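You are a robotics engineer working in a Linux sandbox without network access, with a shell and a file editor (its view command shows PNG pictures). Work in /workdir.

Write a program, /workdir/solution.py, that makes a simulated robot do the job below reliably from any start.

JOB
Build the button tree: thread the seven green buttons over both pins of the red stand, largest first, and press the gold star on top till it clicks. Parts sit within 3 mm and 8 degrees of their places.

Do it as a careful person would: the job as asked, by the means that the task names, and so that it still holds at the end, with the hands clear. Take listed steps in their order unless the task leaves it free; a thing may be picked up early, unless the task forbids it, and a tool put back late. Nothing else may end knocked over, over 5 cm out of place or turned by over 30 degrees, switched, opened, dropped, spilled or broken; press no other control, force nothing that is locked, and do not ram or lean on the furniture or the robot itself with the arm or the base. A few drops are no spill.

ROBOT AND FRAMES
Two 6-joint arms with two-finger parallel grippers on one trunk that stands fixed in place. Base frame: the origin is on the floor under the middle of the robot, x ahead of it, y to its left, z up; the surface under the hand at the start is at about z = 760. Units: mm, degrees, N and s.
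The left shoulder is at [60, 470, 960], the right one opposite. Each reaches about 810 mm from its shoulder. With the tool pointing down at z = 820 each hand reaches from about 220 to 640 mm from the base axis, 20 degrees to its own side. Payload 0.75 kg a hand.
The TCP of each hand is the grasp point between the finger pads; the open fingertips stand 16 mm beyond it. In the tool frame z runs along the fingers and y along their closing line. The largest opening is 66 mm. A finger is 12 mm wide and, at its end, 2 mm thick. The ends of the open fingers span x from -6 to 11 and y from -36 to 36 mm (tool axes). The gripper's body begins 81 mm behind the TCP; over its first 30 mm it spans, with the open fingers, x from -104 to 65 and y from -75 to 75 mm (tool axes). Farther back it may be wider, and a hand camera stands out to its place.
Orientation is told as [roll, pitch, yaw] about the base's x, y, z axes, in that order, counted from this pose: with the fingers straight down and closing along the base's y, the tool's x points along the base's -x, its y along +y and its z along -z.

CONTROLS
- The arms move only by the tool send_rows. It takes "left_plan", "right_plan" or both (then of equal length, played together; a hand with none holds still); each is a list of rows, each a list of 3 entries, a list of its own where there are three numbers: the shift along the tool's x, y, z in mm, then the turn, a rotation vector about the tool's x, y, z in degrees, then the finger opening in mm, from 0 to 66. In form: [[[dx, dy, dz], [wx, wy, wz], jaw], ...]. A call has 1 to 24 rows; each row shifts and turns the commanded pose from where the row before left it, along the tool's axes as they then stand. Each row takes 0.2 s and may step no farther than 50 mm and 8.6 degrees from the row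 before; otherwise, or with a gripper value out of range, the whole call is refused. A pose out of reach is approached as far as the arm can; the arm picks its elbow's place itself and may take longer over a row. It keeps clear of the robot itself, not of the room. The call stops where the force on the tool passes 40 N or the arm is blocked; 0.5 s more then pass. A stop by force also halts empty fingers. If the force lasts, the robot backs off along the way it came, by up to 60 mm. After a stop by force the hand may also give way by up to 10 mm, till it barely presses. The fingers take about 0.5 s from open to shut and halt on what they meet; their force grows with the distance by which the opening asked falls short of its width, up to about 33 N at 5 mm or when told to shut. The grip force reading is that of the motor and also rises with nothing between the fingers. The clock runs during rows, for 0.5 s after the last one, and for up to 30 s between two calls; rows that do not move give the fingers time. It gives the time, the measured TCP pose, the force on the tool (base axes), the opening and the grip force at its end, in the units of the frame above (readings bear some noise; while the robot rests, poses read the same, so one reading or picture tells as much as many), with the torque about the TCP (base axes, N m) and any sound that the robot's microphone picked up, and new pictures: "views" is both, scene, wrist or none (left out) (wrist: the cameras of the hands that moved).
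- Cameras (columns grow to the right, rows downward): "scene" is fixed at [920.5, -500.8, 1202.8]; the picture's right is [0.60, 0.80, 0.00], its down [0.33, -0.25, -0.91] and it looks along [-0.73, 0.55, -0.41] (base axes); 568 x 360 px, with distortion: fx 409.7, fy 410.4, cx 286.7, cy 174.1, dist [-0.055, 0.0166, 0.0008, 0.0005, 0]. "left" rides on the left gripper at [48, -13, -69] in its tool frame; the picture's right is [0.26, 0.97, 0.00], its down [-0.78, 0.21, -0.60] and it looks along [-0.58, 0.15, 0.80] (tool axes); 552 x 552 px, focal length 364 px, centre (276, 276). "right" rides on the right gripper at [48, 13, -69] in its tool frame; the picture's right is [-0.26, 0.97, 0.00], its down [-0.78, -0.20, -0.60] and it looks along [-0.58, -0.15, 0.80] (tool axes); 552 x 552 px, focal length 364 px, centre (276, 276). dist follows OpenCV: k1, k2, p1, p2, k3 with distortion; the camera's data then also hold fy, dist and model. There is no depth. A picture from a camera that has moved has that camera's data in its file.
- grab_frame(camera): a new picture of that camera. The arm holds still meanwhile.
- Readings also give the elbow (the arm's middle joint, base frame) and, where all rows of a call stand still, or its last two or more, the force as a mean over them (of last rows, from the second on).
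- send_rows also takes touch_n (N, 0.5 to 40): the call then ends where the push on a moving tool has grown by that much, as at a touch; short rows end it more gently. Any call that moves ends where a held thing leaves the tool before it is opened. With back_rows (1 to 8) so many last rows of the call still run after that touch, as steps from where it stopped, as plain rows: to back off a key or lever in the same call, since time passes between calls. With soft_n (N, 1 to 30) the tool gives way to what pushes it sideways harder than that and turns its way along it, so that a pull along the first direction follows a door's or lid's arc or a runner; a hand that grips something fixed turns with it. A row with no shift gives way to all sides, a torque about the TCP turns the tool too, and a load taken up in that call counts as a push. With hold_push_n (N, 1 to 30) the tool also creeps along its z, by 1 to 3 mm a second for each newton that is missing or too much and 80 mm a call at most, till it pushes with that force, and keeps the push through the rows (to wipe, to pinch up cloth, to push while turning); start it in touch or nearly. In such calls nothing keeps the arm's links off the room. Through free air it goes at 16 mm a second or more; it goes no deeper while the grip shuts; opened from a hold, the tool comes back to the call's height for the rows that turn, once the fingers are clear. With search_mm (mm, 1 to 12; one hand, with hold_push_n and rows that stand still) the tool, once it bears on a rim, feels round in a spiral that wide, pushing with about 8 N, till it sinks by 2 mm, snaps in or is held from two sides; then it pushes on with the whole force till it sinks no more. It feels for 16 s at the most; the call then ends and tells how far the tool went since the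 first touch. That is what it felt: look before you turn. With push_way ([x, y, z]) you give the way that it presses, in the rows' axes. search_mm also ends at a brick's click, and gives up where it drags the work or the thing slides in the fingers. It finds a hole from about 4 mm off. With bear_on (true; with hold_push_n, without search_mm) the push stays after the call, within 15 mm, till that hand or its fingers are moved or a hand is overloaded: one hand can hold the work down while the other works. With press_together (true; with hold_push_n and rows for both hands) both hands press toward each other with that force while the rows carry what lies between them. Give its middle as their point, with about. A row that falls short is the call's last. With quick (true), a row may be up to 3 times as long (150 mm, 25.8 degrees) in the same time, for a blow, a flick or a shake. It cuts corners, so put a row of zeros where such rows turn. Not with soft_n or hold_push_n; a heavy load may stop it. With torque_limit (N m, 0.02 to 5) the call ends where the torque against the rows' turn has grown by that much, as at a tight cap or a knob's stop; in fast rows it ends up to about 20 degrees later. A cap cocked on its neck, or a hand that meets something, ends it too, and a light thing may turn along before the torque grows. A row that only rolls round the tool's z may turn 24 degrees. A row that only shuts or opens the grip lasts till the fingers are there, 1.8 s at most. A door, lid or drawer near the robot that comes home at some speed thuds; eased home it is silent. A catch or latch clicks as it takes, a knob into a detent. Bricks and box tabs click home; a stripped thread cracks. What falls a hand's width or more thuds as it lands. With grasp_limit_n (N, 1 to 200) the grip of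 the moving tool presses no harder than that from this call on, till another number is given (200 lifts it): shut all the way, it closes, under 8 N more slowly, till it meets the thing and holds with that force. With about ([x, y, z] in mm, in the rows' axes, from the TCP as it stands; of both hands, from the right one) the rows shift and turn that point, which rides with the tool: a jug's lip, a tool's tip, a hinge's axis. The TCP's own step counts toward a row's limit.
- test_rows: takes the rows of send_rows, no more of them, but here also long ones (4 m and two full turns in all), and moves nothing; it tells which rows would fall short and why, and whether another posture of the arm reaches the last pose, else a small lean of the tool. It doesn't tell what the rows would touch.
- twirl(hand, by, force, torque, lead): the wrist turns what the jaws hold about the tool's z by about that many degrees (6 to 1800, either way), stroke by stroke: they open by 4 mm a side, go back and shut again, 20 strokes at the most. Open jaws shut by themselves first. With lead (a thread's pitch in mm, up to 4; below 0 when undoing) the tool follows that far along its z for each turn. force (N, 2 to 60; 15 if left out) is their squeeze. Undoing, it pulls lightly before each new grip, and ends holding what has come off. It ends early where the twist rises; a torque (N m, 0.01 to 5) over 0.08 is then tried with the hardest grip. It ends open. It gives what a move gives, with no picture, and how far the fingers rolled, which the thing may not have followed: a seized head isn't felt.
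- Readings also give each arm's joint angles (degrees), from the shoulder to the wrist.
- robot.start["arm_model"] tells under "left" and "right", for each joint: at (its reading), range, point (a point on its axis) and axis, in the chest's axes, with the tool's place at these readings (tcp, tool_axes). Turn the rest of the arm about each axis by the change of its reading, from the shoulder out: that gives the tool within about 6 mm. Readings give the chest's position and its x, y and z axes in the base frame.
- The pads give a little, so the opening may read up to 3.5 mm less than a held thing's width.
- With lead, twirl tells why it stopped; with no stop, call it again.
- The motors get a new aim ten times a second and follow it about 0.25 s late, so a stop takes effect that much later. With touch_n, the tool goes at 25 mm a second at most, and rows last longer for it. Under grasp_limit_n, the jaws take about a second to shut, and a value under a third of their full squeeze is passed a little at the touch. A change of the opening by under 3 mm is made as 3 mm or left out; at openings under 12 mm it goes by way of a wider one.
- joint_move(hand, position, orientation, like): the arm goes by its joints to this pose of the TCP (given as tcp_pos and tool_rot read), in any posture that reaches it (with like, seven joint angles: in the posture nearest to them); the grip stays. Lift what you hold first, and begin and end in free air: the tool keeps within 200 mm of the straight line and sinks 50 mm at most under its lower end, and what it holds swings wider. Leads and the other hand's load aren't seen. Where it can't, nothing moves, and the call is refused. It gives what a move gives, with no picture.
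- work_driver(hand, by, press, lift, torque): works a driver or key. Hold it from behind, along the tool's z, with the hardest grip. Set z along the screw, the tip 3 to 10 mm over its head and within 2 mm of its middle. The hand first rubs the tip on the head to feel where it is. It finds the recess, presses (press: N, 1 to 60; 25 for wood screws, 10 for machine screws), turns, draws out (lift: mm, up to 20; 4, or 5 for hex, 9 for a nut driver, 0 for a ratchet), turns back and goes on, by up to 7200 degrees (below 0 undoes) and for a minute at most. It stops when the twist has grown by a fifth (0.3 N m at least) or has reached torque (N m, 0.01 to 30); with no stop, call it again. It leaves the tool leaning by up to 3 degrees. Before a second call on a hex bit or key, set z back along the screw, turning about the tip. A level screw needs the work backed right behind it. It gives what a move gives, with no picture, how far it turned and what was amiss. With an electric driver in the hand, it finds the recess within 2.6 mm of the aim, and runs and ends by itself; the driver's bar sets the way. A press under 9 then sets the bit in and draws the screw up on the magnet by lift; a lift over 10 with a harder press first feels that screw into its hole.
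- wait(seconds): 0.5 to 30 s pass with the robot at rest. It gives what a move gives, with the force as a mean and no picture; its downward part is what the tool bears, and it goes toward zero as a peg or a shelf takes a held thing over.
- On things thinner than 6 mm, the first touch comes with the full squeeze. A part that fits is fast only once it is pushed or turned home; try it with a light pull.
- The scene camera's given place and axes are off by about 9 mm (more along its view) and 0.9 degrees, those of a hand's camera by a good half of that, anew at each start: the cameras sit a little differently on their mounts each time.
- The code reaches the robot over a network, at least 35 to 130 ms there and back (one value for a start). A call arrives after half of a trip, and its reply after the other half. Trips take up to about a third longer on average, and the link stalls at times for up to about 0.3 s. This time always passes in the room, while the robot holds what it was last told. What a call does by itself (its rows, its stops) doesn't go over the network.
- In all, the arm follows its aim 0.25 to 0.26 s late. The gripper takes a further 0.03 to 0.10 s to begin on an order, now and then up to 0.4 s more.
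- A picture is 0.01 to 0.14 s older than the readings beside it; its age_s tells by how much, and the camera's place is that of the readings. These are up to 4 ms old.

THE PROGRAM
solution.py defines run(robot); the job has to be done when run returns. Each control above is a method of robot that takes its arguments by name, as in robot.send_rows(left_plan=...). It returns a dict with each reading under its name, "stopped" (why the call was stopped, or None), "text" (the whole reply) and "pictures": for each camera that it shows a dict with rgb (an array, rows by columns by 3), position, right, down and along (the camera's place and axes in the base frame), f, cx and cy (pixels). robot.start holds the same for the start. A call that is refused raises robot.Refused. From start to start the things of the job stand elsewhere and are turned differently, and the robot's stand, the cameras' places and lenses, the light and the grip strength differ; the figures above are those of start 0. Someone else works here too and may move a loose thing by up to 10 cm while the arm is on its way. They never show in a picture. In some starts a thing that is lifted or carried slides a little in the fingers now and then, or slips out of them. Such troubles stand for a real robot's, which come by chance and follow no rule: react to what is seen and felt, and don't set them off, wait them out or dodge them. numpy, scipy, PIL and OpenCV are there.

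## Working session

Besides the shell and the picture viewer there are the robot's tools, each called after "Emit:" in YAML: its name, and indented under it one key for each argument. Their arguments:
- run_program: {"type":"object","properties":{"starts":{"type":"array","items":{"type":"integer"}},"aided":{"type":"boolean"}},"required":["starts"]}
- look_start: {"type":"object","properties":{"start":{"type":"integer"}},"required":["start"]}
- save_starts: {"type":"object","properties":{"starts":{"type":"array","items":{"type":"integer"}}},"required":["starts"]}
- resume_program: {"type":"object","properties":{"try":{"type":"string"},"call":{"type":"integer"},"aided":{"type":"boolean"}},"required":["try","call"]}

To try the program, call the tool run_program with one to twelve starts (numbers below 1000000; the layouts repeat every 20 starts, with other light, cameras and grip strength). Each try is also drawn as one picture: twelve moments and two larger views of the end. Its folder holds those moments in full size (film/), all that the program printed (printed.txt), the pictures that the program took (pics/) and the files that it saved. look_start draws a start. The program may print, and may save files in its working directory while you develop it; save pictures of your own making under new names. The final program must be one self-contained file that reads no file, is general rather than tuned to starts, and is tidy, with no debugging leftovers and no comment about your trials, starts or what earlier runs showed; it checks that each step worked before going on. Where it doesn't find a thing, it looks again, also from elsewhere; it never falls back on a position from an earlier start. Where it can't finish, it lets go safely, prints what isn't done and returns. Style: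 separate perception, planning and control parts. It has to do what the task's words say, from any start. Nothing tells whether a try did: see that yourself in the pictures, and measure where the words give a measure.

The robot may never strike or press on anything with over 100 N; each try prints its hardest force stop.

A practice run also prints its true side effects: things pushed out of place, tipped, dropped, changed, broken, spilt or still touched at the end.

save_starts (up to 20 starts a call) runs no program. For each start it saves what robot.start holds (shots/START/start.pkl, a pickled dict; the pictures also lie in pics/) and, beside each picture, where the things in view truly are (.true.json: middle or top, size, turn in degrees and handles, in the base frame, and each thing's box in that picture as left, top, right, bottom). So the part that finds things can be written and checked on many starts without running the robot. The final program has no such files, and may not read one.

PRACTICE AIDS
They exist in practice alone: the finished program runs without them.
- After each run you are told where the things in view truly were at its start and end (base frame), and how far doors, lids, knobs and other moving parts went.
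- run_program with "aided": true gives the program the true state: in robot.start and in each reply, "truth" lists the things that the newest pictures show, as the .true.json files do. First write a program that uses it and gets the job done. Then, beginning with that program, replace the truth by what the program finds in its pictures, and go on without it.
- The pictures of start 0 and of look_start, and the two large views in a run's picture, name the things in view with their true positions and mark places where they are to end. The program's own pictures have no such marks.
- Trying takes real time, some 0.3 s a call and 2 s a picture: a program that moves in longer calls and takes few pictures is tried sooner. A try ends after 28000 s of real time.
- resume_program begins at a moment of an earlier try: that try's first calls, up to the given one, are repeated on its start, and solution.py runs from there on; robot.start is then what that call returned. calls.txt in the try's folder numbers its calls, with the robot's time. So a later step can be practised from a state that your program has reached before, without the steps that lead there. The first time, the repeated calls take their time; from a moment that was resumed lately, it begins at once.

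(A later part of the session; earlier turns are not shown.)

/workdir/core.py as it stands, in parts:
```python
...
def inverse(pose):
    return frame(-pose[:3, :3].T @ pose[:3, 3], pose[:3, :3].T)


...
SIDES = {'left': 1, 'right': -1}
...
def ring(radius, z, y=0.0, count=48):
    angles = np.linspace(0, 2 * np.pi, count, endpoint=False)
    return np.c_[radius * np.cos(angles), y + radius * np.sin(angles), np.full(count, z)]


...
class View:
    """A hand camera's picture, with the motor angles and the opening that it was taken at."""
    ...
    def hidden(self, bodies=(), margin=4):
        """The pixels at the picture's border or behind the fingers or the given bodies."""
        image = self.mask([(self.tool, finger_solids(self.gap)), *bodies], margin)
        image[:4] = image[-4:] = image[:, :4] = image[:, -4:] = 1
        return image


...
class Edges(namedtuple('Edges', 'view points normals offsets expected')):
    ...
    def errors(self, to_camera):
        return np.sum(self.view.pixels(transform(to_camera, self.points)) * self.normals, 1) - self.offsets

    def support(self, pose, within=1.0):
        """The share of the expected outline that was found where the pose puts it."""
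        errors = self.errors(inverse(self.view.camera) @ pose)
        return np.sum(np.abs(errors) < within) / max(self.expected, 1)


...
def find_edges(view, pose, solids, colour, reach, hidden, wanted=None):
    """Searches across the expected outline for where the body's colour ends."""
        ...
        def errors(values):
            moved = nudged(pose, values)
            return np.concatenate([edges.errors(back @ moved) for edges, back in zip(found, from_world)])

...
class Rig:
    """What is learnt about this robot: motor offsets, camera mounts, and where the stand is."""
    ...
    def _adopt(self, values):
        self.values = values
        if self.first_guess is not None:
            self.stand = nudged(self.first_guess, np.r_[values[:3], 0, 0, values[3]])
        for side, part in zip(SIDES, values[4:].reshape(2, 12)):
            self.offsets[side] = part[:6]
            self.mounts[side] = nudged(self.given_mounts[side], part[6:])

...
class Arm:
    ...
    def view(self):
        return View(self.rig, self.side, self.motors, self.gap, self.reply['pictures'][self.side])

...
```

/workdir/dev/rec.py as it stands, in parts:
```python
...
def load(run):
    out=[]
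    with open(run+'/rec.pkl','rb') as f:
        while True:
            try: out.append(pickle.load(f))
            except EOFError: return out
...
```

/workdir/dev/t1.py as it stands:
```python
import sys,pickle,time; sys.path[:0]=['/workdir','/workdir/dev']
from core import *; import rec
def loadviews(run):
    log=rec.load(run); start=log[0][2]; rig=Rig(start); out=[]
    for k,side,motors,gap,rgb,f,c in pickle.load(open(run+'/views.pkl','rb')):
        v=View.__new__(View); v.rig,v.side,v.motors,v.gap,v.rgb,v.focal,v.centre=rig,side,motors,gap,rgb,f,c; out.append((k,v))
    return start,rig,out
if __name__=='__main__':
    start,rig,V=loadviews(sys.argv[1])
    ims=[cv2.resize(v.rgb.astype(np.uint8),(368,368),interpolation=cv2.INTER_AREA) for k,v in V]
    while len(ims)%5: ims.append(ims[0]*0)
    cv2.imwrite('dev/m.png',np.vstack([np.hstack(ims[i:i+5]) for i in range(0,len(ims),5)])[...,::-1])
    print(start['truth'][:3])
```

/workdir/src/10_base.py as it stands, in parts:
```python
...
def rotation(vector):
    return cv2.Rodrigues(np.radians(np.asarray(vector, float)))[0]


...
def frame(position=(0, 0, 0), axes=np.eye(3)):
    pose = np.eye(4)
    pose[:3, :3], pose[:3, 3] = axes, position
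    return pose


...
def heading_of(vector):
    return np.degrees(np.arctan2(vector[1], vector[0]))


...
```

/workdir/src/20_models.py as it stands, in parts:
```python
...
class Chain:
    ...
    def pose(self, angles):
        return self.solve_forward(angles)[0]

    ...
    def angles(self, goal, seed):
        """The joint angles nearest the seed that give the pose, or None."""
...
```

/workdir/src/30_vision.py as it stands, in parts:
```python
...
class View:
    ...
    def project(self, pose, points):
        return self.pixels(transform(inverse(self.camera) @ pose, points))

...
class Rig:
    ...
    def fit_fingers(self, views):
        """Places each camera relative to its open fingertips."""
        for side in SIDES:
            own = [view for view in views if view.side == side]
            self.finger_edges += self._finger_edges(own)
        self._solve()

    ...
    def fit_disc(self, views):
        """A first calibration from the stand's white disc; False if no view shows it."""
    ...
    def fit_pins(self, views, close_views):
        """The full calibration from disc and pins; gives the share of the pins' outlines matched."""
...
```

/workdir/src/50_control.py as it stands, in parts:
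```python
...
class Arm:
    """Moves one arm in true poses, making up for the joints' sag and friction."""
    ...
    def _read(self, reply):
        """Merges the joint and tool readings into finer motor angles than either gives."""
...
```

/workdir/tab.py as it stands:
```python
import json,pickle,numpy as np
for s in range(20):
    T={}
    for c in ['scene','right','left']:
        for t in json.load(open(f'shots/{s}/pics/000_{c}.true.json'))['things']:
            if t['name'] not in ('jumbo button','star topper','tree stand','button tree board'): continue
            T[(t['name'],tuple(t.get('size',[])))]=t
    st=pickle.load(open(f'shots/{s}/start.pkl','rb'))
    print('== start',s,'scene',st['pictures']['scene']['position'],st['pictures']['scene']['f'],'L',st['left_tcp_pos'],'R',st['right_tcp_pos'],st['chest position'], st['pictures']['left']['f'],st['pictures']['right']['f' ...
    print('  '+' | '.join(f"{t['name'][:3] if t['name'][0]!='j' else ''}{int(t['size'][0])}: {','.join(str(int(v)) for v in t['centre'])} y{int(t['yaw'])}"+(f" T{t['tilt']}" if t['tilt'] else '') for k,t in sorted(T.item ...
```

View /workdir/dev/m.png

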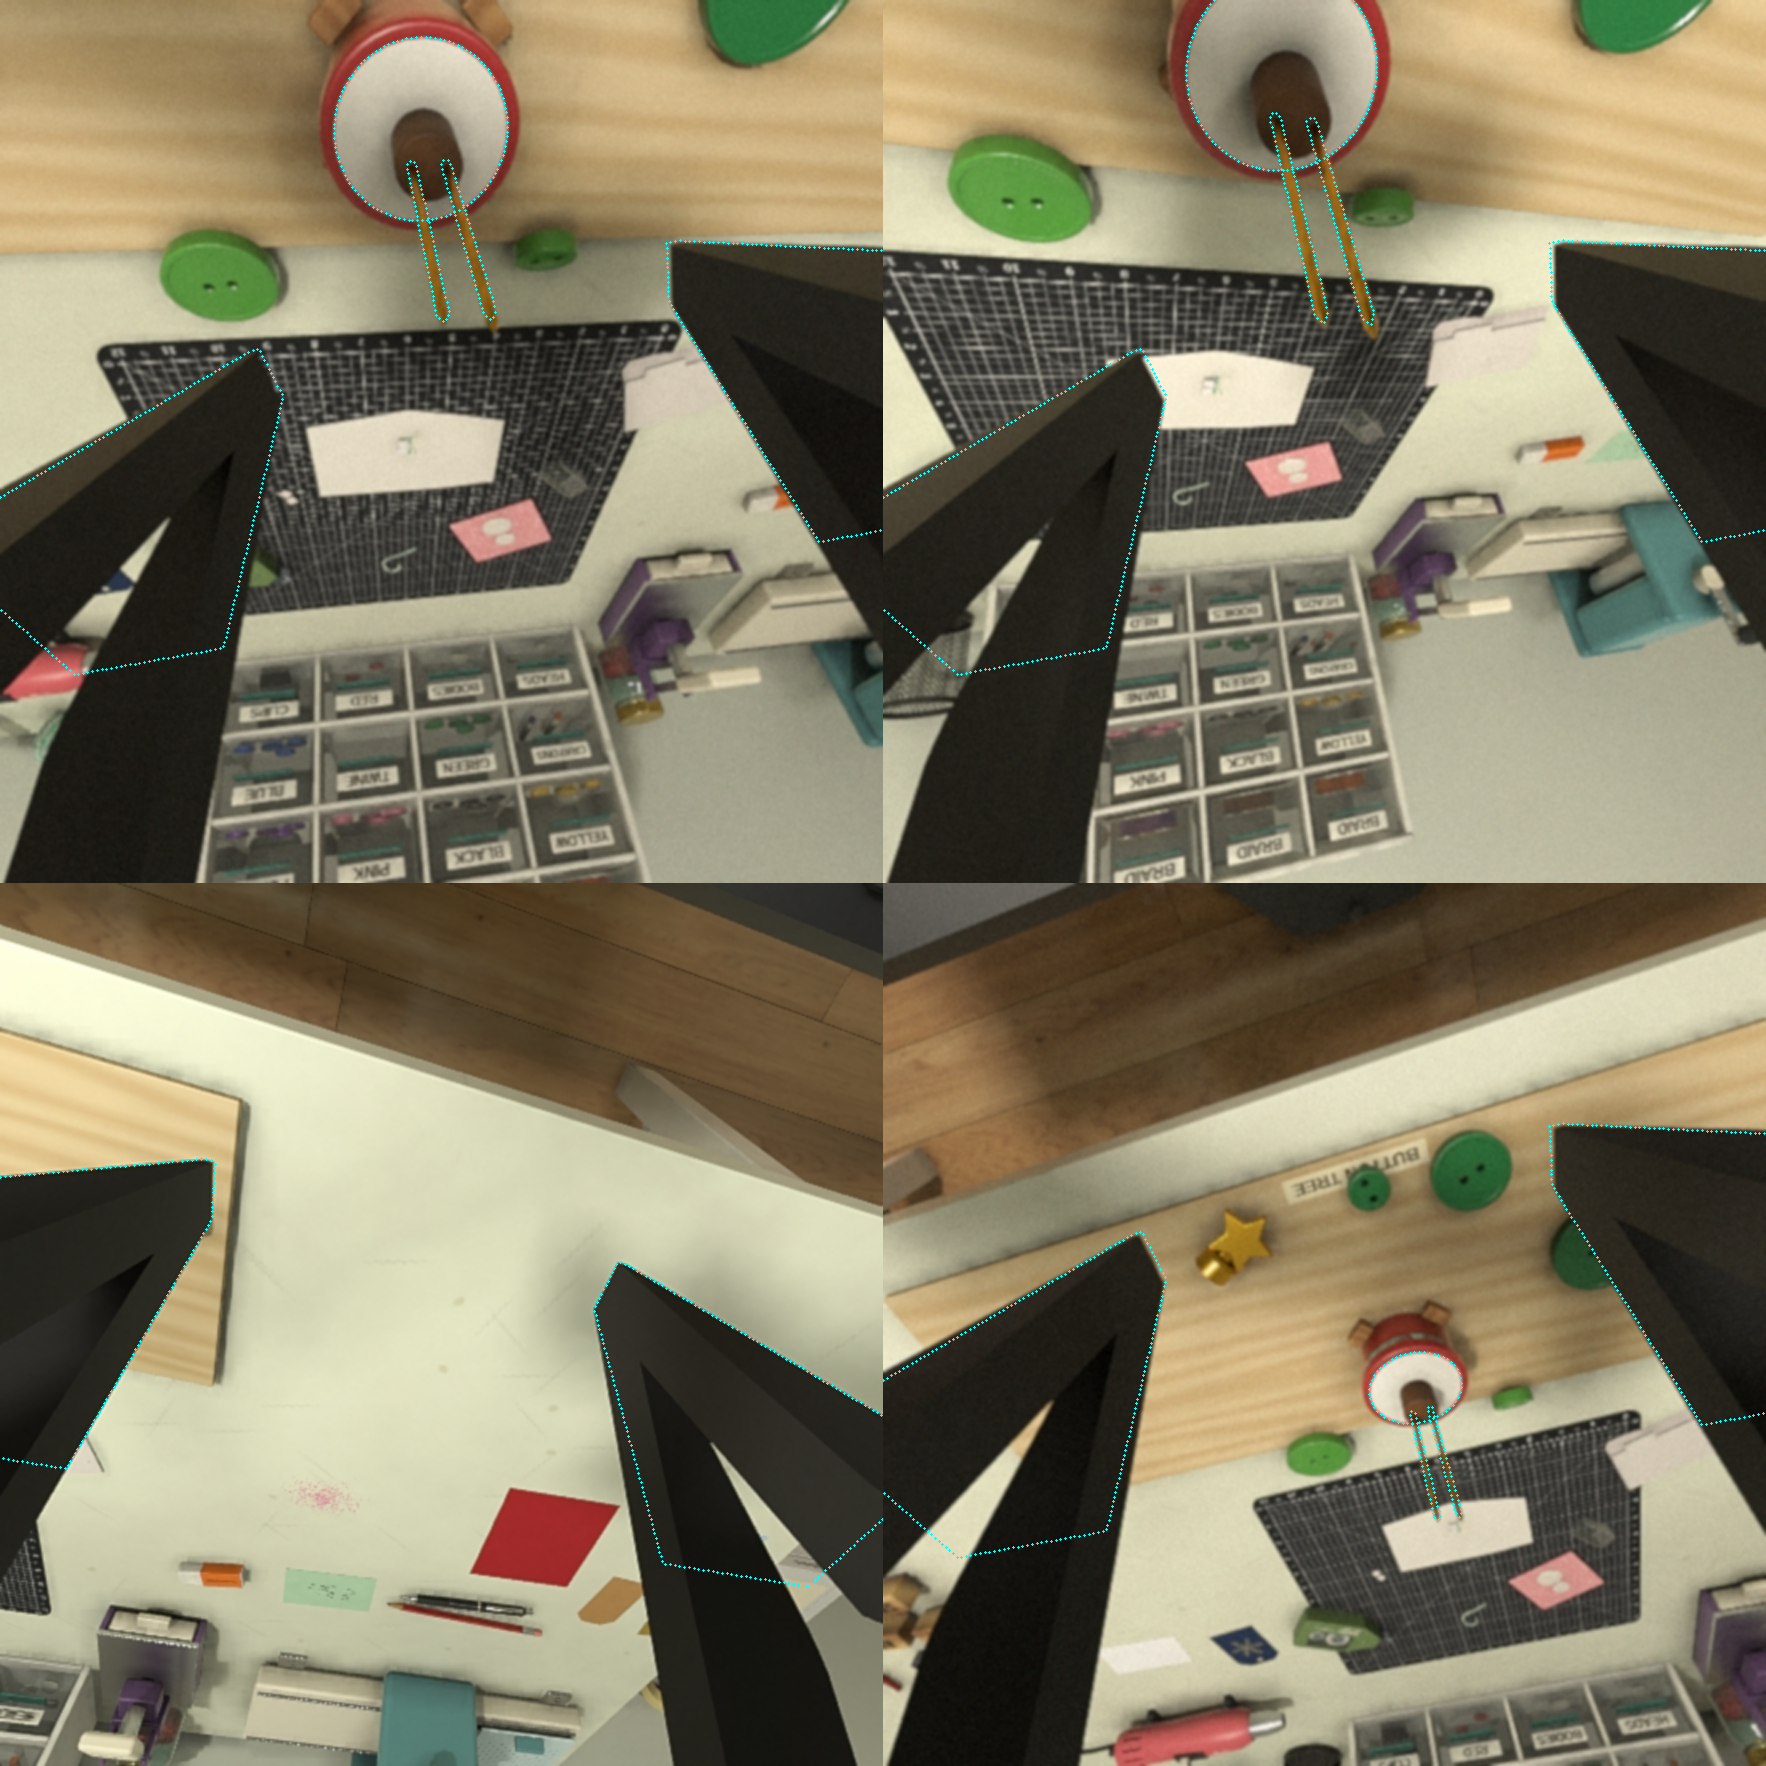

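```bash
cd /workdir; cat > dev/t3.py <<'E'
from t2 import *
T=[]
for run in ['runs/006_start0','runs/006_start12','runs/006_start9']:
    start,rig,V=loadviews(run)
    views=[v for k,v in V]; close=[v for k,v in V if k=='close']; survey=[v for k,v in V if k=='survey']
    rig.fit_fingers(survey); rig.fit_disc(survey); rig.fit_disc(views); print(rig.fit_pins(views,close),rig.stand[:3,3],heading_of(rig.stand[:3,0]),[t['centre'] for t in start['truth'] if 'stand' in t['name']]); print(rig.values[4:].reshape(2,12))
    pickle.dump((rig.values,rig.first_guess),open(run+'/rig.pkl','wb'))
    row=[]
    for v in close[-4:]:
        c=v.project(rig.stand,np.array([[0,0,140.]]))[0]
        im=cv2.getRectSubPix(v.rgb,(60,60),tuple(map(float,np.round(c))))
        im=cv2.resize(np.clip(im,0,255).astype(np.uint8),None,fx=6,fy=6,interpolation=cv2.INTER_CUBIC)
        for y in(-5.5,5.5):
          for z in (146,143,140,149):
            p=(v.project(rig.stand,np.array([[0,y,z]]))[0]-np.round(c)+30)*6-0.5
            cv2.circle(im,tuple(np.round(p).astype(int)),2,(0,255,255) if y>0 else (255,0,255),-1)
        row.append(im)
    T.append(np.hstack(row))
cv2.imwrite('dev/m.png',np.vstack(T)[...,::-1])
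E
python3 dev/t3.py
```

```text
0.880050505050505 [464.66 -94.21 765.1 ] 1.341454471080343 [[465.0, -100.0, 842.0]]
[[ 0.    0.    0.    0.    0.    0.   -2.68  2.77 -0.57 -0.35  2.15 -0.61]
 [-0.57  0.03 -0.14  3.22 -0.54  0.82 -4.17 -4.6  -1.3  -0.56  0.11  0.28]]
0.9283743842364531 [516.46  61.98 770.97] 0.20620218706408877 [[515.0, 50.0, 842.0]]
[[-0.18  0.33 -0.59 -2.99  2.63  3.03  3.7  -3.64 -8.87 -0.11 -0.5   0.36]
 [-0.52 -0.69 -0.46  2.58 -1.22  1.81 -1.22 -3.03  1.46  0.4   1.84  0.21]]
0.867248490204743 [ 427.45 -152.33  766.57] 0.3776015711122651 [[415.0, -150.0, 842.0]]
[[ 0.    0.    0.    0.    0.    0.   -3.09 -0.05 -8.03  0.13  1.7  -0.01]
 [ 0.05 -0.17  0.3  -0.53 -3.76  2.62  2.86 -1.6   0.68  0.7   0.05  0.2 ]]
```

View /workdir/dev/m.png

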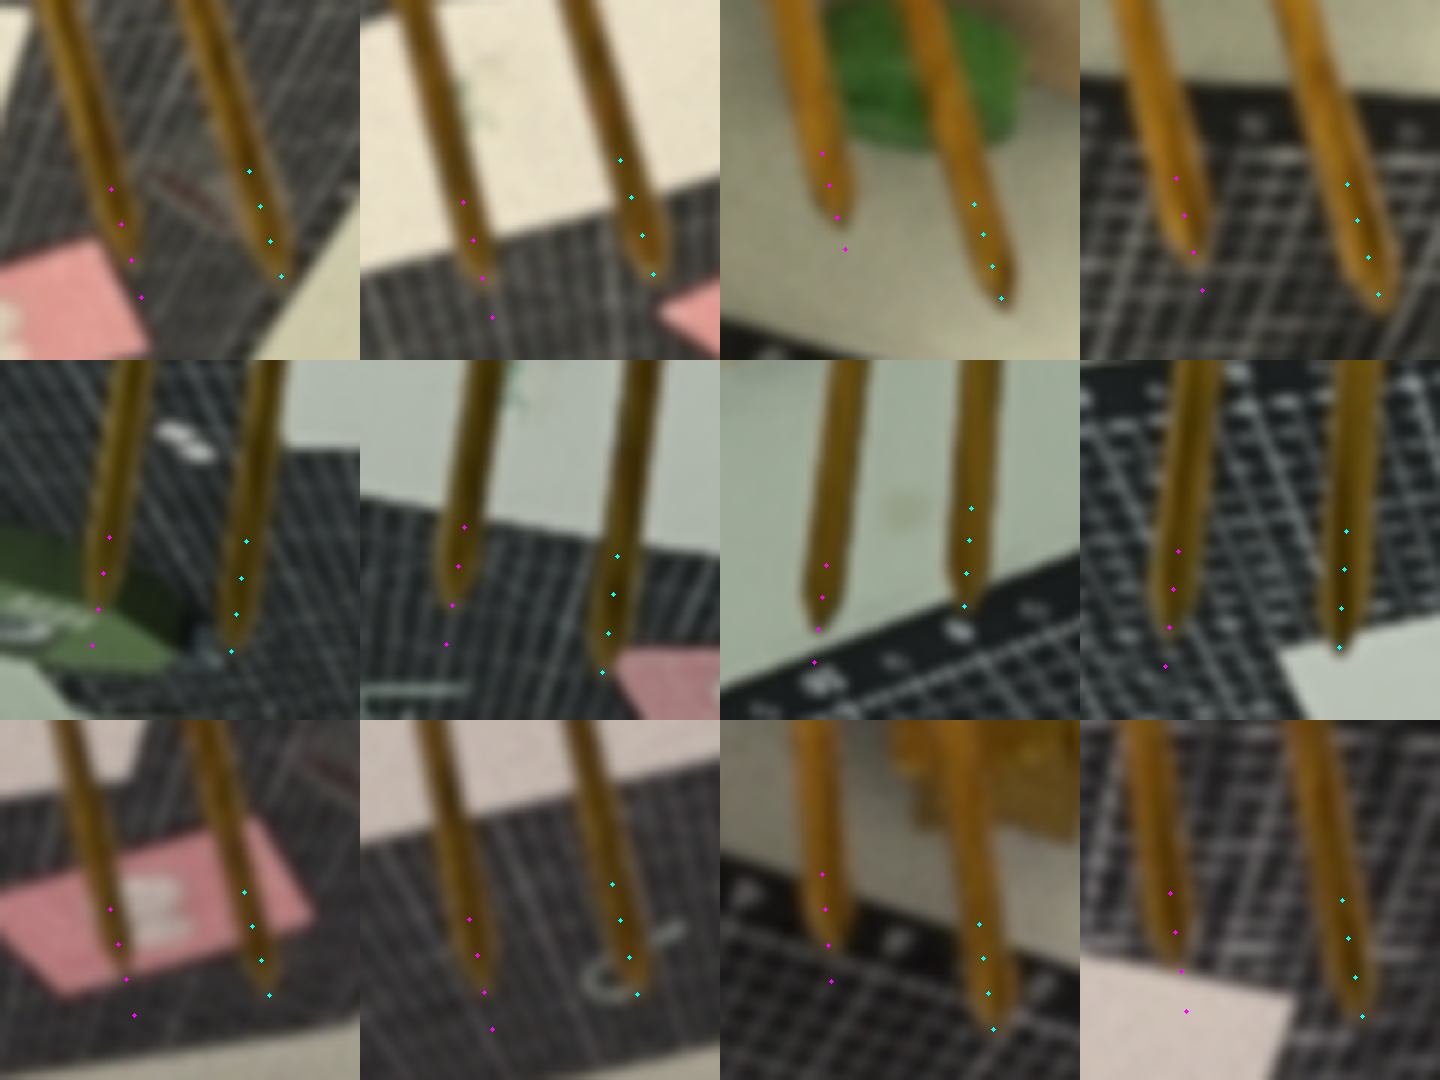

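```bash
cd /workdir; cat > dev/t4.py <<'E'
from t2 import *
import core
from scipy.optimize import least_squares
runs=['runs/006_start0','runs/006_start12','runs/006_start9']
R=[]
for run in runs:
    start,rig,V=loadviews(run); vals,rig.first_guess=pickle.load(open(run+'/rig.pkl','rb')); rig._adopt(vals)
    S=[t['centre'] for t in start['truth'] if 'stand' in t['name']][0]
    merged=[]
    for side in SIDES:
        vs=[v for k,v in V if v.side==side]
        m=View.__new__(View); vars(m).update(vars(vs[0]),rgb=np.percentile([v.rgb for v in vs],75,axis=0).astype(np.float32)); merged.append(m)
    R.append((rig,V,S,merged))
# dims: disc z, disc r, pin off, pin r, short, taper, tipr, finger: x0,x1,t0, X0,X1,T
names='discz discr off pinr short taper tipr x0 x1 t0 X0 X1 T ty'.split()
d=np.array([42.5,29.5,5.5,1.5,3,3,0.3,-1.8,7.9,1.5,-8,16,20,0])
def sol(d,gap=66):
    disc=[ring(d[1],d[0])]
    pins=[np.vstack([ring(d[3],62,y,16),ring(d[3],h-d[5],y,16),ring(d[6],h,y,16)]) for y,h in((-d[2],146-d[4]),(d[2],146))]
    fing=[np.array([[x,s*(gap/2+d[13]+y),z] for z,a,b,t in ((16,d[7],d[8],d[9]),(-30,d[10],d[11],d[12])) for x in (a,b) for y in (0,t)]) for s in(-1,1)]
    return disc,pins,fing
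def bary(points,solids,d,which):
    # express points as a convex combination of two vertices
    Vx=np.vstack(solids); out=[]
    for p in points:
        a=Vx[:,None]; b=Vx[None]; ab=b-a; t=np.clip(np.sum((p-a)*ab,-1)/(np.sum(ab*ab,-1)+1e-9),0,1)
        e=np.linalg.norm(a+t[...,None]*ab-p,axis=-1)+1e-6*np.linalg.norm(ab,axis=-1); i,j=np.unravel_index(np.argmin(e),e.shape); out.append((i,j,t[i,j]))
    o=np.array(out); return o[:,0].astype(int),o[:,1].astype(int),o[:,2:]
for r in R: r[0].first_guess[2,3]+=3.5
for it,reach in enumerate((5,3,2.5)):
    disc,pins,fing=sol(d); E=[]
    for n,(rig,V,S,merged) in enumerate(R):
        rig._adopt(rig.values)
        for k,v in V:
            e=find_edges(v,rig.stand,disc,not_red,reach,v.hidden())
            if len(e.points)>30 and e.support(rig.stand,2)>0.6: E.append((n,0,e,bary(e.points,disc,d,0)))
            if k=='close':
                e=find_edges(v,rig.stand,pins,goldness,reach,v.hidden(),lambda p:p[:,2]>70); E.append((n,1,e,bary(e.points,pins,d,1)))
        for m in merged:
            e=find_edges(m,m.tool,fing,darkness,reach+3,np.zeros((552,552),np.uint8),lambda p:p[:,2]>-15); E.append((n,2,e,bary(e.points,fing,d,2)))
    sp=np.array(Rig.STAND_SPREAD+2*Rig.ARM_SPREAD)
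    def res(x,raw=False):
        dd=x[:len(d)]; so=[np.vstack(s) for s in sol(dd)]; out=[]; pri=[(dd-d)/np.array([5]*6+[.1]+[5]*6+[0.3])]
        for n,(rig,V,S,merged) in enumerate(R):
            vals=x[len(d)+28*n:][:28]; rig._adopt(vals); pri.append(vals/sp); pri.append((rig.stand[:3,3]-[S[0],S[1],769])/[6,6,1.5]); pri.append([heading_of(rig.stand[:3,0])/1])
        for n,w,e,(i,j,t) in E:
            rig=R[n][0]; P=so[w][i]*(1-t)+so[w][j]*t
            T=inverse(rig.mounts[e.view.side]) if w==2 else inverse(e.view.camera)@rig.stand
            out.append(e._replace(points=P).errors(T))
        if raw: return out
        o=np.concatenate(out)/0.4; o=np.sign(o)*np.sqrt(np.log1p(o*o))
        return np.r_[o,np.concatenate(pri)]
    x=np.r_[d,np.concatenate([r[0].values for r in R])]
    s=least_squares(res,x,max_nfev=12,x_scale='jac'); o=res(s.x,True); d=s.x[:len(d)]
    print(dict(zip(names,np.round(d,2).tolist())))
    for w in range(3): a=np.concatenate([q for q,e in zip(o,E) if e[1]==w]); print(w,len(a),np.mean(a).round(2),(1.48*np.median(np.abs(a))).round(2))
for (rig,V,S,m),run in zip(R,runs):
    print(rig.stand[:3,3],S,heading_of(rig.stand[:3,0])); print(rig.values[4:].reshape(2,12)); pickle.dump((rig.values,rig.first_guess),open(run+'/rig2.pkl','wb'))
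E
time python3 dev/t4.py
```

```text
{'discz': 44.1, 'discr': 29.31, 'off': 5.55, 'pinr': 1.32, 'short': 3.0, 'taper': 2.17, 'tipr': 0.68, 'x0': -2.48, 'x1': 7.77, 't0': 1.16, 'X0': -10.0, 'X1': 17.71, 'T': 19.37, 'ty': 0.44}
0 2768 0.0 0.29
1 3814 -0.02 0.4
2 1034 0.11 0.25
{'discz': 44.37, 'discr': 29.3, 'off': 5.55, 'pinr': 1.33, 'short': 3.13, 'taper': 1.93, 'tipr': 0.82, 'x0': -2.53, 'x1': 7.76, 't0': 1.1, 'X0': -10.09, 'X1': 17.65, 'T': 19.46, 'ty': 0.44}
0 2761 0.0 0.26
1 3869 -0.0 0.41
2 1051 0.1 0.25
{'discz': 44.42, 'discr': 29.3, 'off': 5.55, 'pinr': 1.33, 'short': 3.19, 'taper': 1.78, 'tipr': 0.82, 'x0': -2.53, 'x1': 7.79, 't0': 1.01, 'X0': -10.1, 'X1': 17.69, 'T': 19.36, 'ty': 0.45}
0 2762 0.0 0.26
1 3885 -0.0 0.41
2 1054 0.09 0.26
[466.65 -97.03 767.46] [465.0, -100.0, 842.0] -0.04943322745593812
[[ 0.   -0.   -0.   -0.   -0.   -0.    0.7   6.61 -0.42  1.41  0.16  0.48]
 [-0.92 -0.02 -0.09  3.2  -0.51  0.89 -3.82 -4.83 -0.51 -0.6  -0.06  0.19]]
[510.55  54.13 771.44] [515.0, 50.0, 842.0] 0.10507727327423082
[[ 0.63  0.53 -0.66 -2.86  2.5   2.4   3.88 -4.72 -7.66 -0.19 -0.72 -0.1 ]
 [-1.09 -0.52 -0.31  3.54  0.65  1.87  2.26 -6.83  1.58 -1.35 -0.21 -0.92]]
[ 422.96 -147.28  767.72] [415.0, -150.0, 842.0] 0.37603161773545
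[[ 0.    0.    0.   -0.    0.   -0.    0.48  3.16 -8.02  1.58 -0.23  0.83]
 [ 0.82 -0.05  0.26 -0.52 -3.73  2.66  3.23 -1.66  1.4   0.66 -0.1   0.14]]
real	1m0.264s
user	1m6.740s
sys	0m0.800s
```

```bash
cd /workdir; cat > dev/t5.py <<'E'
from t1 import *
np.set_printoptions(precision=2,suppress=True,linewidth=200,floatmode='fixed')
run,side=sys.argv[1:3]; a,b=map(int,sys.argv[3:5])
log=rec.load(run); start=log[0][2]; rig=Rig(start)
class Rb: pass
rb=Rb(); rb.start=start; arm=Arm(rb,rig,side); cmd=arm.motors.copy(); P=arm.chain.pose(cmd); last=arm.motors; lc=cmd
for n,(name,k,r) in enumerate(log[1:],1):
    if name!='send_rows' or side+'_plan' not in k: continue
    for row in k[side+'_plan']: P=P@frame(row[0],rotation(row[1]))
    cmd=arm.chain.angles(P,cmd); arm._read(r)
    if a<=n<b: print(n,len(k[side+'_plan']),'dcmd',cmd-lc,'dq',arm.motors-last,'lag',cmd-arm.motors)
    last=arm.motors; lc=cmd
E
python3 dev/t5.py runs/006_start12 left 36 84
```

```text
36 4 dcmd [ 0.00 -0.00  0.00 -0.00  0.12  0.00] dq [-0.01 -0.01  0.03  0.10  0.45  0.02] lag [-0.04 -0.16  0.05 -0.50 -0.27  0.01]
37 2 dcmd [-0.00  0.40  0.00  0.00 -0.00 -0.00] dq [-0.01  0.32 -0.05  0.01  0.44 -0.04] lag [-0.04 -0.08  0.10 -0.51 -0.71  0.05]
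38 3 dcmd [-0.00  0.66  0.00 -0.00 -0.00  0.00] dq [-0.01  0.34  0.03 -0.01 -0.48  0.01] lag [-0.02  0.24  0.07 -0.50 -0.23  0.04]
39 3 dcmd [  2.28   4.60 -12.24   1.19   6.32  -3.40] dq [  1.96   4.67 -11.82   0.91   6.39  -2.99] lag [ 0.30  0.16 -0.35 -0.22 -0.29 -0.37]
40 2 dcmd [-2.54 -6.95 11.96  0.77 -6.57 -1.72] dq [-2.33 -5.15 10.49  0.70 -5.90 -1.87] lag [ 0.09 -1.63  1.12 -0.16 -0.97 -0.22]
41 2 dcmd [ 0.93 -0.24  0.37  0.09 -0.50  0.03] dq [ 0.61 -0.55  0.84  0.11 -0.79 -0.24] lag [ 0.41 -1.32  0.65 -0.18 -0.67  0.05]
42 2 dcmd [-0.82  1.58 -0.88  0.00  0.06  0.50] dq [-0.27 -0.02  0.06  0.30 -0.31  0.13] lag [-0.13  0.28 -0.29 -0.49 -0.31  0.42]
43 3 dcmd [-0.00  0.62 -0.00  0.00  0.00 -0.00] dq [-0.00  0.82 -0.48 -0.12  0.43  0.09] lag [-0.13  0.07  0.18 -0.37 -0.74  0.34]
44 3 dcmd [ 0.00  0.60 -0.00 -0.00  0.00 -0.00] dq [-0.01  0.41 -0.01  0.10 -0.21 -0.02] lag [-0.12  0.27  0.19 -0.47 -0.52  0.35]
45 4 dcmd [-0.00  0.88  0.00 -0.00 -0.00  0.00] dq [-0.03  0.72  0.13 -0.11 -0.60  0.08] lag [-0.09  0.42  0.06 -0.36  0.07  0.27]
46 3 dcmd [-1.25 -4.90  1.26  0.62  0.74 -1.86] dq [-1.25 -3.40  1.34  0.62  1.16 -1.46] lag [-0.09 -1.08 -0.03 -0.37 -0.34 -0.13]
47 2 dcmd [ 1.82  2.65 -1.25 -0.66 -0.68  1.79] dq [ 1.29  0.94 -0.16 -0.23 -0.95  0.78] lag [ 0.44  0.63 -1.11 -0.80 -0.07  0.88]
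48 2 dcmd [-0.74  0.19 -0.41 -0.34  0.27  0.36] dq [-0.14  0.67 -1.33 -0.60  0.40  0.72] lag [-0.16  0.15 -0.20 -0.54 -0.20  0.51]
49 2 dcmd [-0.00 -1.72  1.18  0.08 -0.01 -0.65] dq [-0.13 -0.24  0.60  0.24  0.06 -0.11] lag [-0.02 -1.33  0.38 -0.69 -0.27 -0.03]
50 2 dcmd [ 0.66 -0.11  0.10 -0.00 -0.00 -0.07] dq [ 0.09 -0.02  0.00 -0.14  0.02 -0.02] lag [ 0.55 -1.43  0.48 -0.56 -0.29 -0.09]
51 3 dcmd [ 0.00  2.06  0.00 -0.00 -0.00  0.00] dq [ 0.11  0.30  0.12 -0.18 -0.09  0.01] lag [ 0.44  0.34  0.36 -0.38 -0.20 -0.10]
52 3 dcmd [ 0.00  0.60 -0.00 -0.00  0.00 -0.00] dq [-0.01  0.72 -0.01  0.00  0.28  0.01] lag [ 0.44  0.22  0.37 -0.39 -0.48 -0.11]
53 3 dcmd [-0.00  0.69  0.00 -0.00 -0.00  0.00] dq [ 0.02  0.82  0.02 -0.01 -0.10 -0.02] lag [ 0.42  0.08  0.35 -0.38 -0.38 -0.09]
54 6 dcmd [  4.27   4.55 -15.06 -12.48  12.91  32.24] dq [  4.28   4.57 -14.63 -12.23  12.89  31.32] lag [ 0.41  0.06 -0.08 -0.64 -0.37  0.83]
55 2 dcmd [-1.19 -4.01  7.38 -0.19 -4.12  0.89] dq [-0.57 -2.11  6.12 -0.28 -3.78  0.98] lag [-0.20 -1.84  1.17 -0.54 -0.71  0.75]
56 2 dcmd [ 0.01 -0.34  0.47  0.05 -0.28  0.01] dq [-0.00 -0.17  0.13  0.00  0.03  0.03] lag [-0.19 -2.01  1.51 -0.49 -1.02  0.72]
57 3 dcmd [-0.00  2.15  0.00 -0.00 -0.00  0.00] dq [ 0.02  0.40  0.66 -0.07  0.06  0.20] lag [-0.21 -0.26  0.85 -0.42 -1.09  0.52]
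58 4 dcmd [ 0.00  0.00 -0.00 -0.04 -0.47 -0.00] dq [-0.06  0.15 -0.21 -0.23 -0.90 -0.03] lag [-0.15 -0.40  1.06 -0.23 -0.66  0.55]
59 4 dcmd [ 0.00 -0.00  0.00  0.42  0.34  0.00] dq [-0.01  0.06  0.51  0.39 -0.12  0.20] lag [-0.15 -0.47  0.55 -0.19 -0.20  0.35]
60 4 dcmd [ 0.00 -0.00 -0.00  0.08 -0.09  0.00] dq [-0.01  0.00  0.03 -0.08 -0.08  0.01] lag [-0.14 -0.47  0.52 -0.03 -0.20  0.34]
61 4 dcmd [ 0.00 -0.00 -0.00  0.17  0.08 -0.00] dq [ 0.01 -0.02  0.06  0.48  0.27  0.02] lag [-0.14 -0.44  0.46 -0.34 -0.40  0.32]
62 4 dcmd [ 0.00  0.00 -0.00 -0.19 -0.15 -0.00] dq [-0.01  0.02  0.58 -0.09 -0.58 -0.01] lag [-0.13 -0.47 -0.11 -0.44  0.03  0.33]
63 4 dcmd [-0.00  0.00  0.00 -0.14 -0.26 -0.00] dq [-0.03 -0.02 -0.08 -0.29 -0.12 -0.02] lag [-0.11 -0.44 -0.03 -0.29 -0.11  0.35]
64 4 dcmd [ 0.00 -0.00  0.00  0.16  0.00  0.00] dq [-0.02 -0.02 -0.27  0.28  0.25  0.00] lag [-0.09 -0.42  0.24 -0.42 -0.36  0.35]
65 2 dcmd [-0.00 -1.48 -0.00  0.00  0.00 -0.00] dq [-0.02 -0.02 -0.61  0.14  0.68  0.02] lag [-0.07 -1.89  0.85 -0.55 -1.05  0.32]
66 4 dcmd [-0.00  2.37  0.00  0.00 -0.00  0.00] dq [ 0.01  0.39  0.31  0.01 -0.49  0.10] lag [-0.08  0.09  0.54 -0.56 -0.56  0.23]
67 6 dcmd [ -3.86  -7.28   7.08  11.51  -6.16 -30.90] dq [ -3.86  -5.73   6.90  11.36  -5.95 -30.80] lag [-0.09 -1.46  0.73 -0.41 -0.76  0.12]
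68 2 dcmd [ 1.04  2.90 -1.74 -0.18 -1.23  0.80] dq [ 0.70  1.23 -0.76 -0.39 -1.10  0.68] lag [ 0.25  0.21 -0.25 -0.21 -0.89  0.24]
69 2 dcmd [-0.86  0.17 -0.35  0.14 -0.23 -0.79] dq [-0.51  0.04 -0.13  0.29 -0.68 -0.50] lag [-0.10  0.34 -0.47 -0.35 -0.44 -0.05]
70 2 dcmd [ 0.81  0.14 -0.26 -0.06  0.25  0.56] dq [ 0.23  0.00 -0.01  0.02  0.20  0.05] lag [ 0.49  0.48 -0.72 -0.43 -0.38  0.46]
71 3 dcmd [-0.00  0.59  0.00 -0.00 -0.00  0.00] dq [ 0.01  0.80 -0.17  0.07 -0.16  0.06] lag [ 0.48  0.27 -0.55 -0.51 -0.22  0.40]
72 4 dcmd [-0.00  0.00 -0.00 -0.07  0.00 -0.00] dq [ 0.17  0.09 -0.22 -0.51 -0.01  0.29] lag [ 0.31  0.18 -0.33 -0.06 -0.21  0.11]
73 4 dcmd [ 0.00 -0.00  0.00 -0.34  0.08  0.00] dq [ 0.02  0.26 -0.52  0.20  0.08 -0.09] lag [ 0.29 -0.07  0.19 -0.60 -0.22  0.20]
74 4 dcmd [-0.00  0.00 -0.00 -0.37  0.66 -0.00] dq [-0.00  0.01  0.01 -0.58  0.82  0.08] lag [ 0.29 -0.09  0.18 -0.39 -0.37  0.12]
75 4 dcmd [-0.00 -0.00 -0.00  0.05 -0.07  0.00] dq [ 0.02  0.01 -0.09 -0.08  0.00 -0.08] lag [ 0.27 -0.10  0.28 -0.25 -0.45  0.19]
76 3 dcmd [-0.00  0.89  0.00  0.00 -0.00 -0.00] dq [0.00 0.77 0.06 0.07 0.08 0.01] lag [ 0.27  0.02  0.22 -0.32 -0.52  0.18]
77 2 dcmd [ 0.00  0.49 -0.00  0.00  0.00 -0.00] dq [ 0.02  0.45  0.03  0.13  0.00 -0.01] lag [ 0.25  0.06  0.19 -0.45 -0.53  0.19]
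78 4 dcmd [  2.32   6.82 -19.26  -6.93  11.97  18.71] dq [  2.17   6.96 -19.39  -6.60  12.13  18.38] lag [ 0.40 -0.09  0.32 -0.78 -0.68  0.52]
79 2 dcmd [ 0.16 -9.33 17.60 -0.96 -8.47  2.11] dq [ 0.26 -7.84 17.02 -1.03 -8.23  2.01] lag [ 0.30 -1.58  0.89 -0.71 -0.92  0.62]
80 2 dcmd [-0.66 -0.07  0.14 -0.05 -0.23  0.09] dq [-0.01 -0.55  1.06 -0.18 -0.49  0.22] lag [-0.36 -1.10 -0.03 -0.58 -0.65  0.50]
81 2 dcmd [ 0.00  1.44 -1.26 -0.00  0.12 -0.50] dq [-0.05 -0.04 -0.60 -0.01 -0.23  0.01] lag [-0.31  0.38 -0.69 -0.57 -0.31 -0.01]
82 2 dcmd [ 0.00  0.34 -0.19 -0.00  0.28  0.00] dq [-0.02  0.60 -0.78 -0.18  0.52  0.01] lag [-0.29  0.12 -0.10 -0.39 -0.54 -0.02]
83 4 dcmd [-0.00  0.89 -0.00  0.00  0.00 -0.00] dq [-0.06  0.54  0.18 -0.01 -0.81 -0.04] lag [-0.23  0.47 -0.29 -0.38  0.27  0.02]
```

```bash
cd /workdir; python3 -c "
import pickle,cv2,numpy as np
s=pickle.load(open('shots/0/start.pkl','rb')); print(s['arm_model']['right']['range'],s['arm_model']['right']['at'])
a=cv2.imread('start0/pics/000_scene.png'); print(a.shape); cv2.imwrite('dev/m.png',cv2.resize(a,None,fx=2,fy=2,interpolation=cv2.INTER_CUBIC))
"; python3 tab.py | cut -c1-260 | head -70
```

```text
[[-175.0, 175.0], [-104.0, 70.0], [0.0, 0.0], [2.0, 178.0], [-175.0, 175.0], [-105.0, 126.0], [-175.0, 175.0]] [59.76, 9.7, 0.0, 71.56, 0.0, 99.95, 59.46]
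(360, 568, 3)
== start 0 scene [ 920.5 -500.8 1202.8] 409.7 L [265.9, 116.3, 1070.3] R [262.3, -123.0, 1091.5] [-0.1, -0.1, 960.0] 364.1 364.1
  but620: 425,-100,769 y-90 | 25: 342,-95,774 y-166 | 30: 533,-34,773 y106 T37 | 35: 392,180,774 y-129 | 40: 375,-306,774 y-64 | 46: 350,-37,774 y111 | 52: 544,-188,771 y97 T13 | 58: 423,32,774 y-89 | sta40: 350,-178,779 y-154 T99 | tre68: 465,-100,842 y-90
== start 1 scene [1029.7  278.5 1242.7] 423.3 L [370.6, 193.6, 1031.6] R [325.9, -134.7, 1021.2] [-0.0, 0.1, 960.1] 364.1 364.1
  but620: 425,-50,769 y-90 | 25: 473,16,774 y-144 | 30: 536,129,771 y-34 T27 | 35: 523,228,774 y-86 | 40: 521,-316,774 y-70 | 46: 316,85,773 y40 T21 | 52: 504,-145,774 y-1 | 58: 356,-65,774 y35 | sta40: 458,-342,779 y48 T99 | tre68: 465,-50,842 y-90
== start 2 scene [ 952.4  319.9 1276.9] 431.5 L [268.1, 109.6, 1070.4] R [362.8, -206.8, 1024.4] [0.0, 0.1, 960.0] 364.1 364.1
  but620: 375,-50,769 y-90 | 25: 409,174,774 y-55 | 30: 484,-338,772 y95 T34 | 35: 300,-150,774 y-82 | 40: 341,-246,774 y-90 | 46: 296,107,774 y-75 | 52: 479,185,774 y-66 | 58: 410,-137,774 y66 | sta40: 259,-258,775 y-77 T112 | tre68: 415,-50,842 y-90
== start 3 scene [ 715.2  751.4 1126.4] 466.5 L [402.5, 392.9, 1036.2] R [347.4, -51.2, 996.3] [0.1, -0.2, 959.9] 364.1 364.1
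  but620: 425,50,769 y-90 | 25: 408,218,774 y-57 | 30: 536,-28,771 y140 T28 | 35: 389,134,774 y160 | 40: 317,-77,773 y19 T25 | 46: 326,156,774 y-166 | 52: 474,196,774 y-157 | 58: 370,53,774 y-20 | sta40: 334,-252,775 y-179 T90 | tre68: 465,50,842 y-90
== start 4 scene [1067.  -433.  1092.2] 439.7 L [337.2, 107.0, 1045.4] R [295.5, -195.4, 1116.9] [-0.1, 0.0, 960.0] 364.1 364.1
  but620: 425,-100,769 y-90 | 25: 408,-166,774 y-131 | 30: 451,51,774 y3 | 35: 345,-44,774 y-131 | 40: 415,-376,774 y168 | 46: 507,219,771 y78 T17 | 52: 534,7,773 y-142 T18 | 58: 509,-237,774 y45 | sta40: 425,-247,779 y-136 T99 | tre68: 465,-100,842 y-90
== start 5 scene [ 854.8 -403.3 1135.7] 413.3 L [333.8, 115.7, 1020.7] R [268.8, -107.7, 1064.1] [0.0, 0.2, 960.0] 364.1 364.1
  but620: 375,50,769 y-90 | 25: 345,-10,774 y139 | 30: 255,127,769 y35 T18 | 35: 256,67,770 y-98 T17 | 40: 276,-187,774 y47 | 46: 266,-17,773 y-35 T20 | 52: 327,242,774 y-116 | 58: 430,-62,774 y39 | sta40: 380,-182,779 y108 T99 | tre68: 415,50,842 y-90
== start 6 scene [1013.3  467.  1261.4] 466.5 L [434.4, 338.6, 1048.3] R [279.0, -72.7, 1046.8] [0.1, -0.1, 960.1] 364.1 364.1
  25: 534,190,772 y-42 T40 | 30: 343,-67,774 y-78 | 35: 457,191,774 y-123 | 40: 496,-27,774 y-5 | 46: 354,178,774 y-81 | 52: 389,378,774 y-21 | 58: 486,-186,774 y97 | sta40: 310,84,774 y146 T85 | tre68: 465,100,842 y-90
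== start 7 scene [ 403.   685.9 1234.8] 409.4 L [316.7, 157.7, 1063.5] R [330.4, -123.6, 997.8] [0.0, 0.1, 960.0] 364.1 364.1
  but620: 425,-100,769 y-90 | 25: 515,194,774 y-169 | 30: 326,-267,774 y-81 | 35: 310,30,771 y-35 T20 | 40: 404,-386,774 y106 | 46: 449,148,774 y63 | 52: 486,28,774 y98 | 58: 490,-188,774 y3 | sta40: 381,-306,779 y-100 T99 | tre68: 465,-100,842 y-90
== start 8 scene [ 944.7  331.6 1268.5] 425.1 L [318.4, 153.5, 1054.3] R [338.2, -101.5, 1042.7] [0.0, -0.0, 960.0] 364.1 364.1
  but620: 375,-50,769 y-90 | 25: 350,113,774 y-15 | 30: 362,45,774 y115 | 35: 483,217,773 y-50 T31 | 40: 381,-375,770 y86 T15 | 46: 306,-107,774 y-173 | 52: 289,-12,774 y161 | 58: 444,104,774 y-145 | sta40: 323,-242,779 y117 T99 | tre68: 415,-50,842 y-90
== start 9 scene [ 707.9 -794.7 1136.8] 417.9 L [330.1, 126.7, 1031.9] R [321.1, -146.7, 997.6] [0.0, -0.2, 960.1] 364.1 364.1
  but620: 375,-150,769 y-90 | 25: 353,153,774 y-76 | 30: 407,-368,774 y-31 | 35: 472,-2,774 y-164 | 40: 290,-437,774 y103 | 46: 257,-21,771 y49 T15 | 52: 391,72,774 y-51 | 58: 329,-111,774 y80 | sta40: 492,-78,775 y74 T112 | tre68: 415,-150,842 y-90
== start 10 scene [ 872.1  480.9 1134.2] 466.5 L [276.7, 84.1, 1066.4] R [367.2, -198.9, 1038.9] [-0.1, -0.0, 960.0] 364.1 364.1
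  but620: 375,50,769 y-90 | 25: 263,7,771 y-39 T31 | 30: 394,-251,774 y142 | 35: 271,-107,774 y13 | 40: 271,-264,773 y29 T23 | 46: 318,72,774 y-78 | 52: 329,192,774 y-116 | 58: 433,-51,774 y-49 | sta40: 465,-275,775 y-5 T112 | tre68: 415,50,842 y-90
== start 11 scene [ 772.9  438.2 1094.4] 408.4 L [287.9, 24.7, 1042.0] R [413.7, -295.3, 1046.9] [0.1, 0.2, 960.1] 364.1 364.1
  but620: 375,-100,769 y-90 | 25: 390,-2,774 y-20 | 30: 338,-376,774 y-16 | 35: 315,-162,774 y-131 | 40: 312,-297,774 y-134 | 46: 284,26,774 y-19 | 52: 469,63,774 y107 | 58: 461,-183,774 y-164 | sta40: 353,-225,779 y101 T99 | tre68: 415,-100,842 y-90
== start 12 scene [ 917.4 -421.9 1183.8] 447.5 L [268.4, 110.2, 1061.5] R [333.5, -115.2, 1032.1] [-0.0, 0.0, 959.9] 364.1 364.1
  but620: 475,50,769 y-90 | 25: 362,201,770 y-92 T28 | 30: 445,-4,774 y-130 | 35: 383,-118,774 y113 | 40: 361,-21,771 y-124 T19 | 46: 439,140,774 y40 | 52: 425,228,774 y-115 | 58: 363,-235,772 y22 T15 | sta40: 434,-179,779 y-136 T99 | tre68: 515,50,842 y-90
== start 13 scene [1023.9  230.3 1242.7] 451.9 L [334.8, 112.4, 1039.4] R [330.0, -124.0, 997.9] [-0.2, 0.1, 960.1] 364.1 364.1
  but620: 425,-100,769 y-90 | 25: 394,164,774 y66 | 30: 341,-148,774 y79 | 35: 490,155,774 y-47 | 40: 477,-387,774 y-62 | 46: 379,-81,774 y109 | 52: 338,197,774 y3 | 58: 489,-199,774 y108 | sta40: 352,-432,770 y84 T99 | tre68: 465,-100,842 y-90
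== start 14 scene [ 175.2  845.3 1127.4] 464.1 L [302.3, 185.4, 1098.0] R [346.1, -64.4, 1018.1] [-0.2, 0.0, 960.0] 364.1 364.1
  but620: 425,100,769 y-90 | 25: 395,178,774 y-93 | 30: 352,-84,774 y132 | 35: 434,-20,774 y121 | 40: 386,68,774 y-176 | 46: 355,275,774 y-173 | 52: 313,105,772 y-152 T16 | 58: 324,-204,774 y3 | sta40: 557,-211,770 y40 T99 | tre68: 465,100,842 y-90
== start 15 scene [-174.2  511.7 1191.7] 466.5 L [329.8, 127.6, 998.0] R [260.6, -125.4, 1088.9] [-0.1, -0.1, 960.1] 364.1 364.1
  but620: 475,-50,769 y-90 | 25: 499,205,774 y89 | 30: 394,-285,774 y115 | 35: 480,116,774 y54 | 40: 528,28,774 y-167 | 46: 422,-26,774 y-140 | 52: 389,76,774 y-33 | 58: 408,-172,774 y-106 | sta40: 549,-354,778 y-62 T100 | tre68: 515,-50,842 y-90
== start 16 scene [1028.7  123.6 1244.3] 466.5 L [325.4, 139.0, 1020.3] R [308.6, -173.1, 1108.2] [0.1, -0.1, 960.0] 364.1 364.1
  but620: 425,-100,769 y-90 | 25: 339,96,774 y110 | 30: 450,-282,774 y48 | 35: 466,-203,774 y-165 | 40: 339,-338,774 y-58 | 46: 316,212,772 y-27 T18 | 52: 440,164,774 y153 | 58: 368,-98,774 y176 | sta40: 401,-359,779 y-91 T99 | tre68: 465,-100,842 y-90
== start 17 scene [ 680.5  737.7 1077.3] 453.2 L [334.5, 114.1, 997.9] R [312.7, -164.0, 1039.4] [-0.0, 0.1, 960.0] 364.1 364.1
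  but620: 375,-50,769 y-90 | 25: 331,-61,774 y132 | 30: 296,38,774 y141 | 35: 489,49,771 y-106 T21 | 40: 258,-77,771 y29 T17 | 46: 321,113,774 y102 | 52: 453,262,774 y25 T20 | 58: 461,-214,774 y13 | sta40: 248,-136,770 y-176 T99 | tre68: 415,-50,842 y-90
== start 18 scene [ 957.7 -513.3 1167.5] 409.1 L [340.1, 96.6, 1018.3] R [338.0, -245.7, 1058.9] [0.1, 0.0, 959.9] 364.1 364.1
  but620: 375,0,769 y-90 | 25: 361,-105,774 y6 | 30: 485,114,772 y-86 T31 | 35: 495,24,770 y-76 T17 | 40: 300,-270,774 y61 | 46: 463,-117,774 y-161 | 52: 430,252,774 y-134 | 58: 493,-260,771 y-45 T13 | sta40: 295,43,779 y17 T99 | tre68: 415,0,842 y-90
== start 19 scene [ 916.   331.2 1151.6] 430.7 L [337.6, 104.6, 996.9] R [295.7, -195.3, 1114.1] [-0.1, 0.1, 960.0] 364.1 364.1
  but620: 375,-150,769 y-90 | 25: 307,-30,774 y-34 | 30: 392,-400,774 y118 | 35: 273,60,774 y-77 | 40: 315,-93,774 y167 | 46: 395,138,774 y-158 | 52: 484,65,773 y77 T18 | 58: 292,-188,774 y-5 | sta40: 448,-46,779 y-132 T99 | tre68: 415,-150,842 y-90
```

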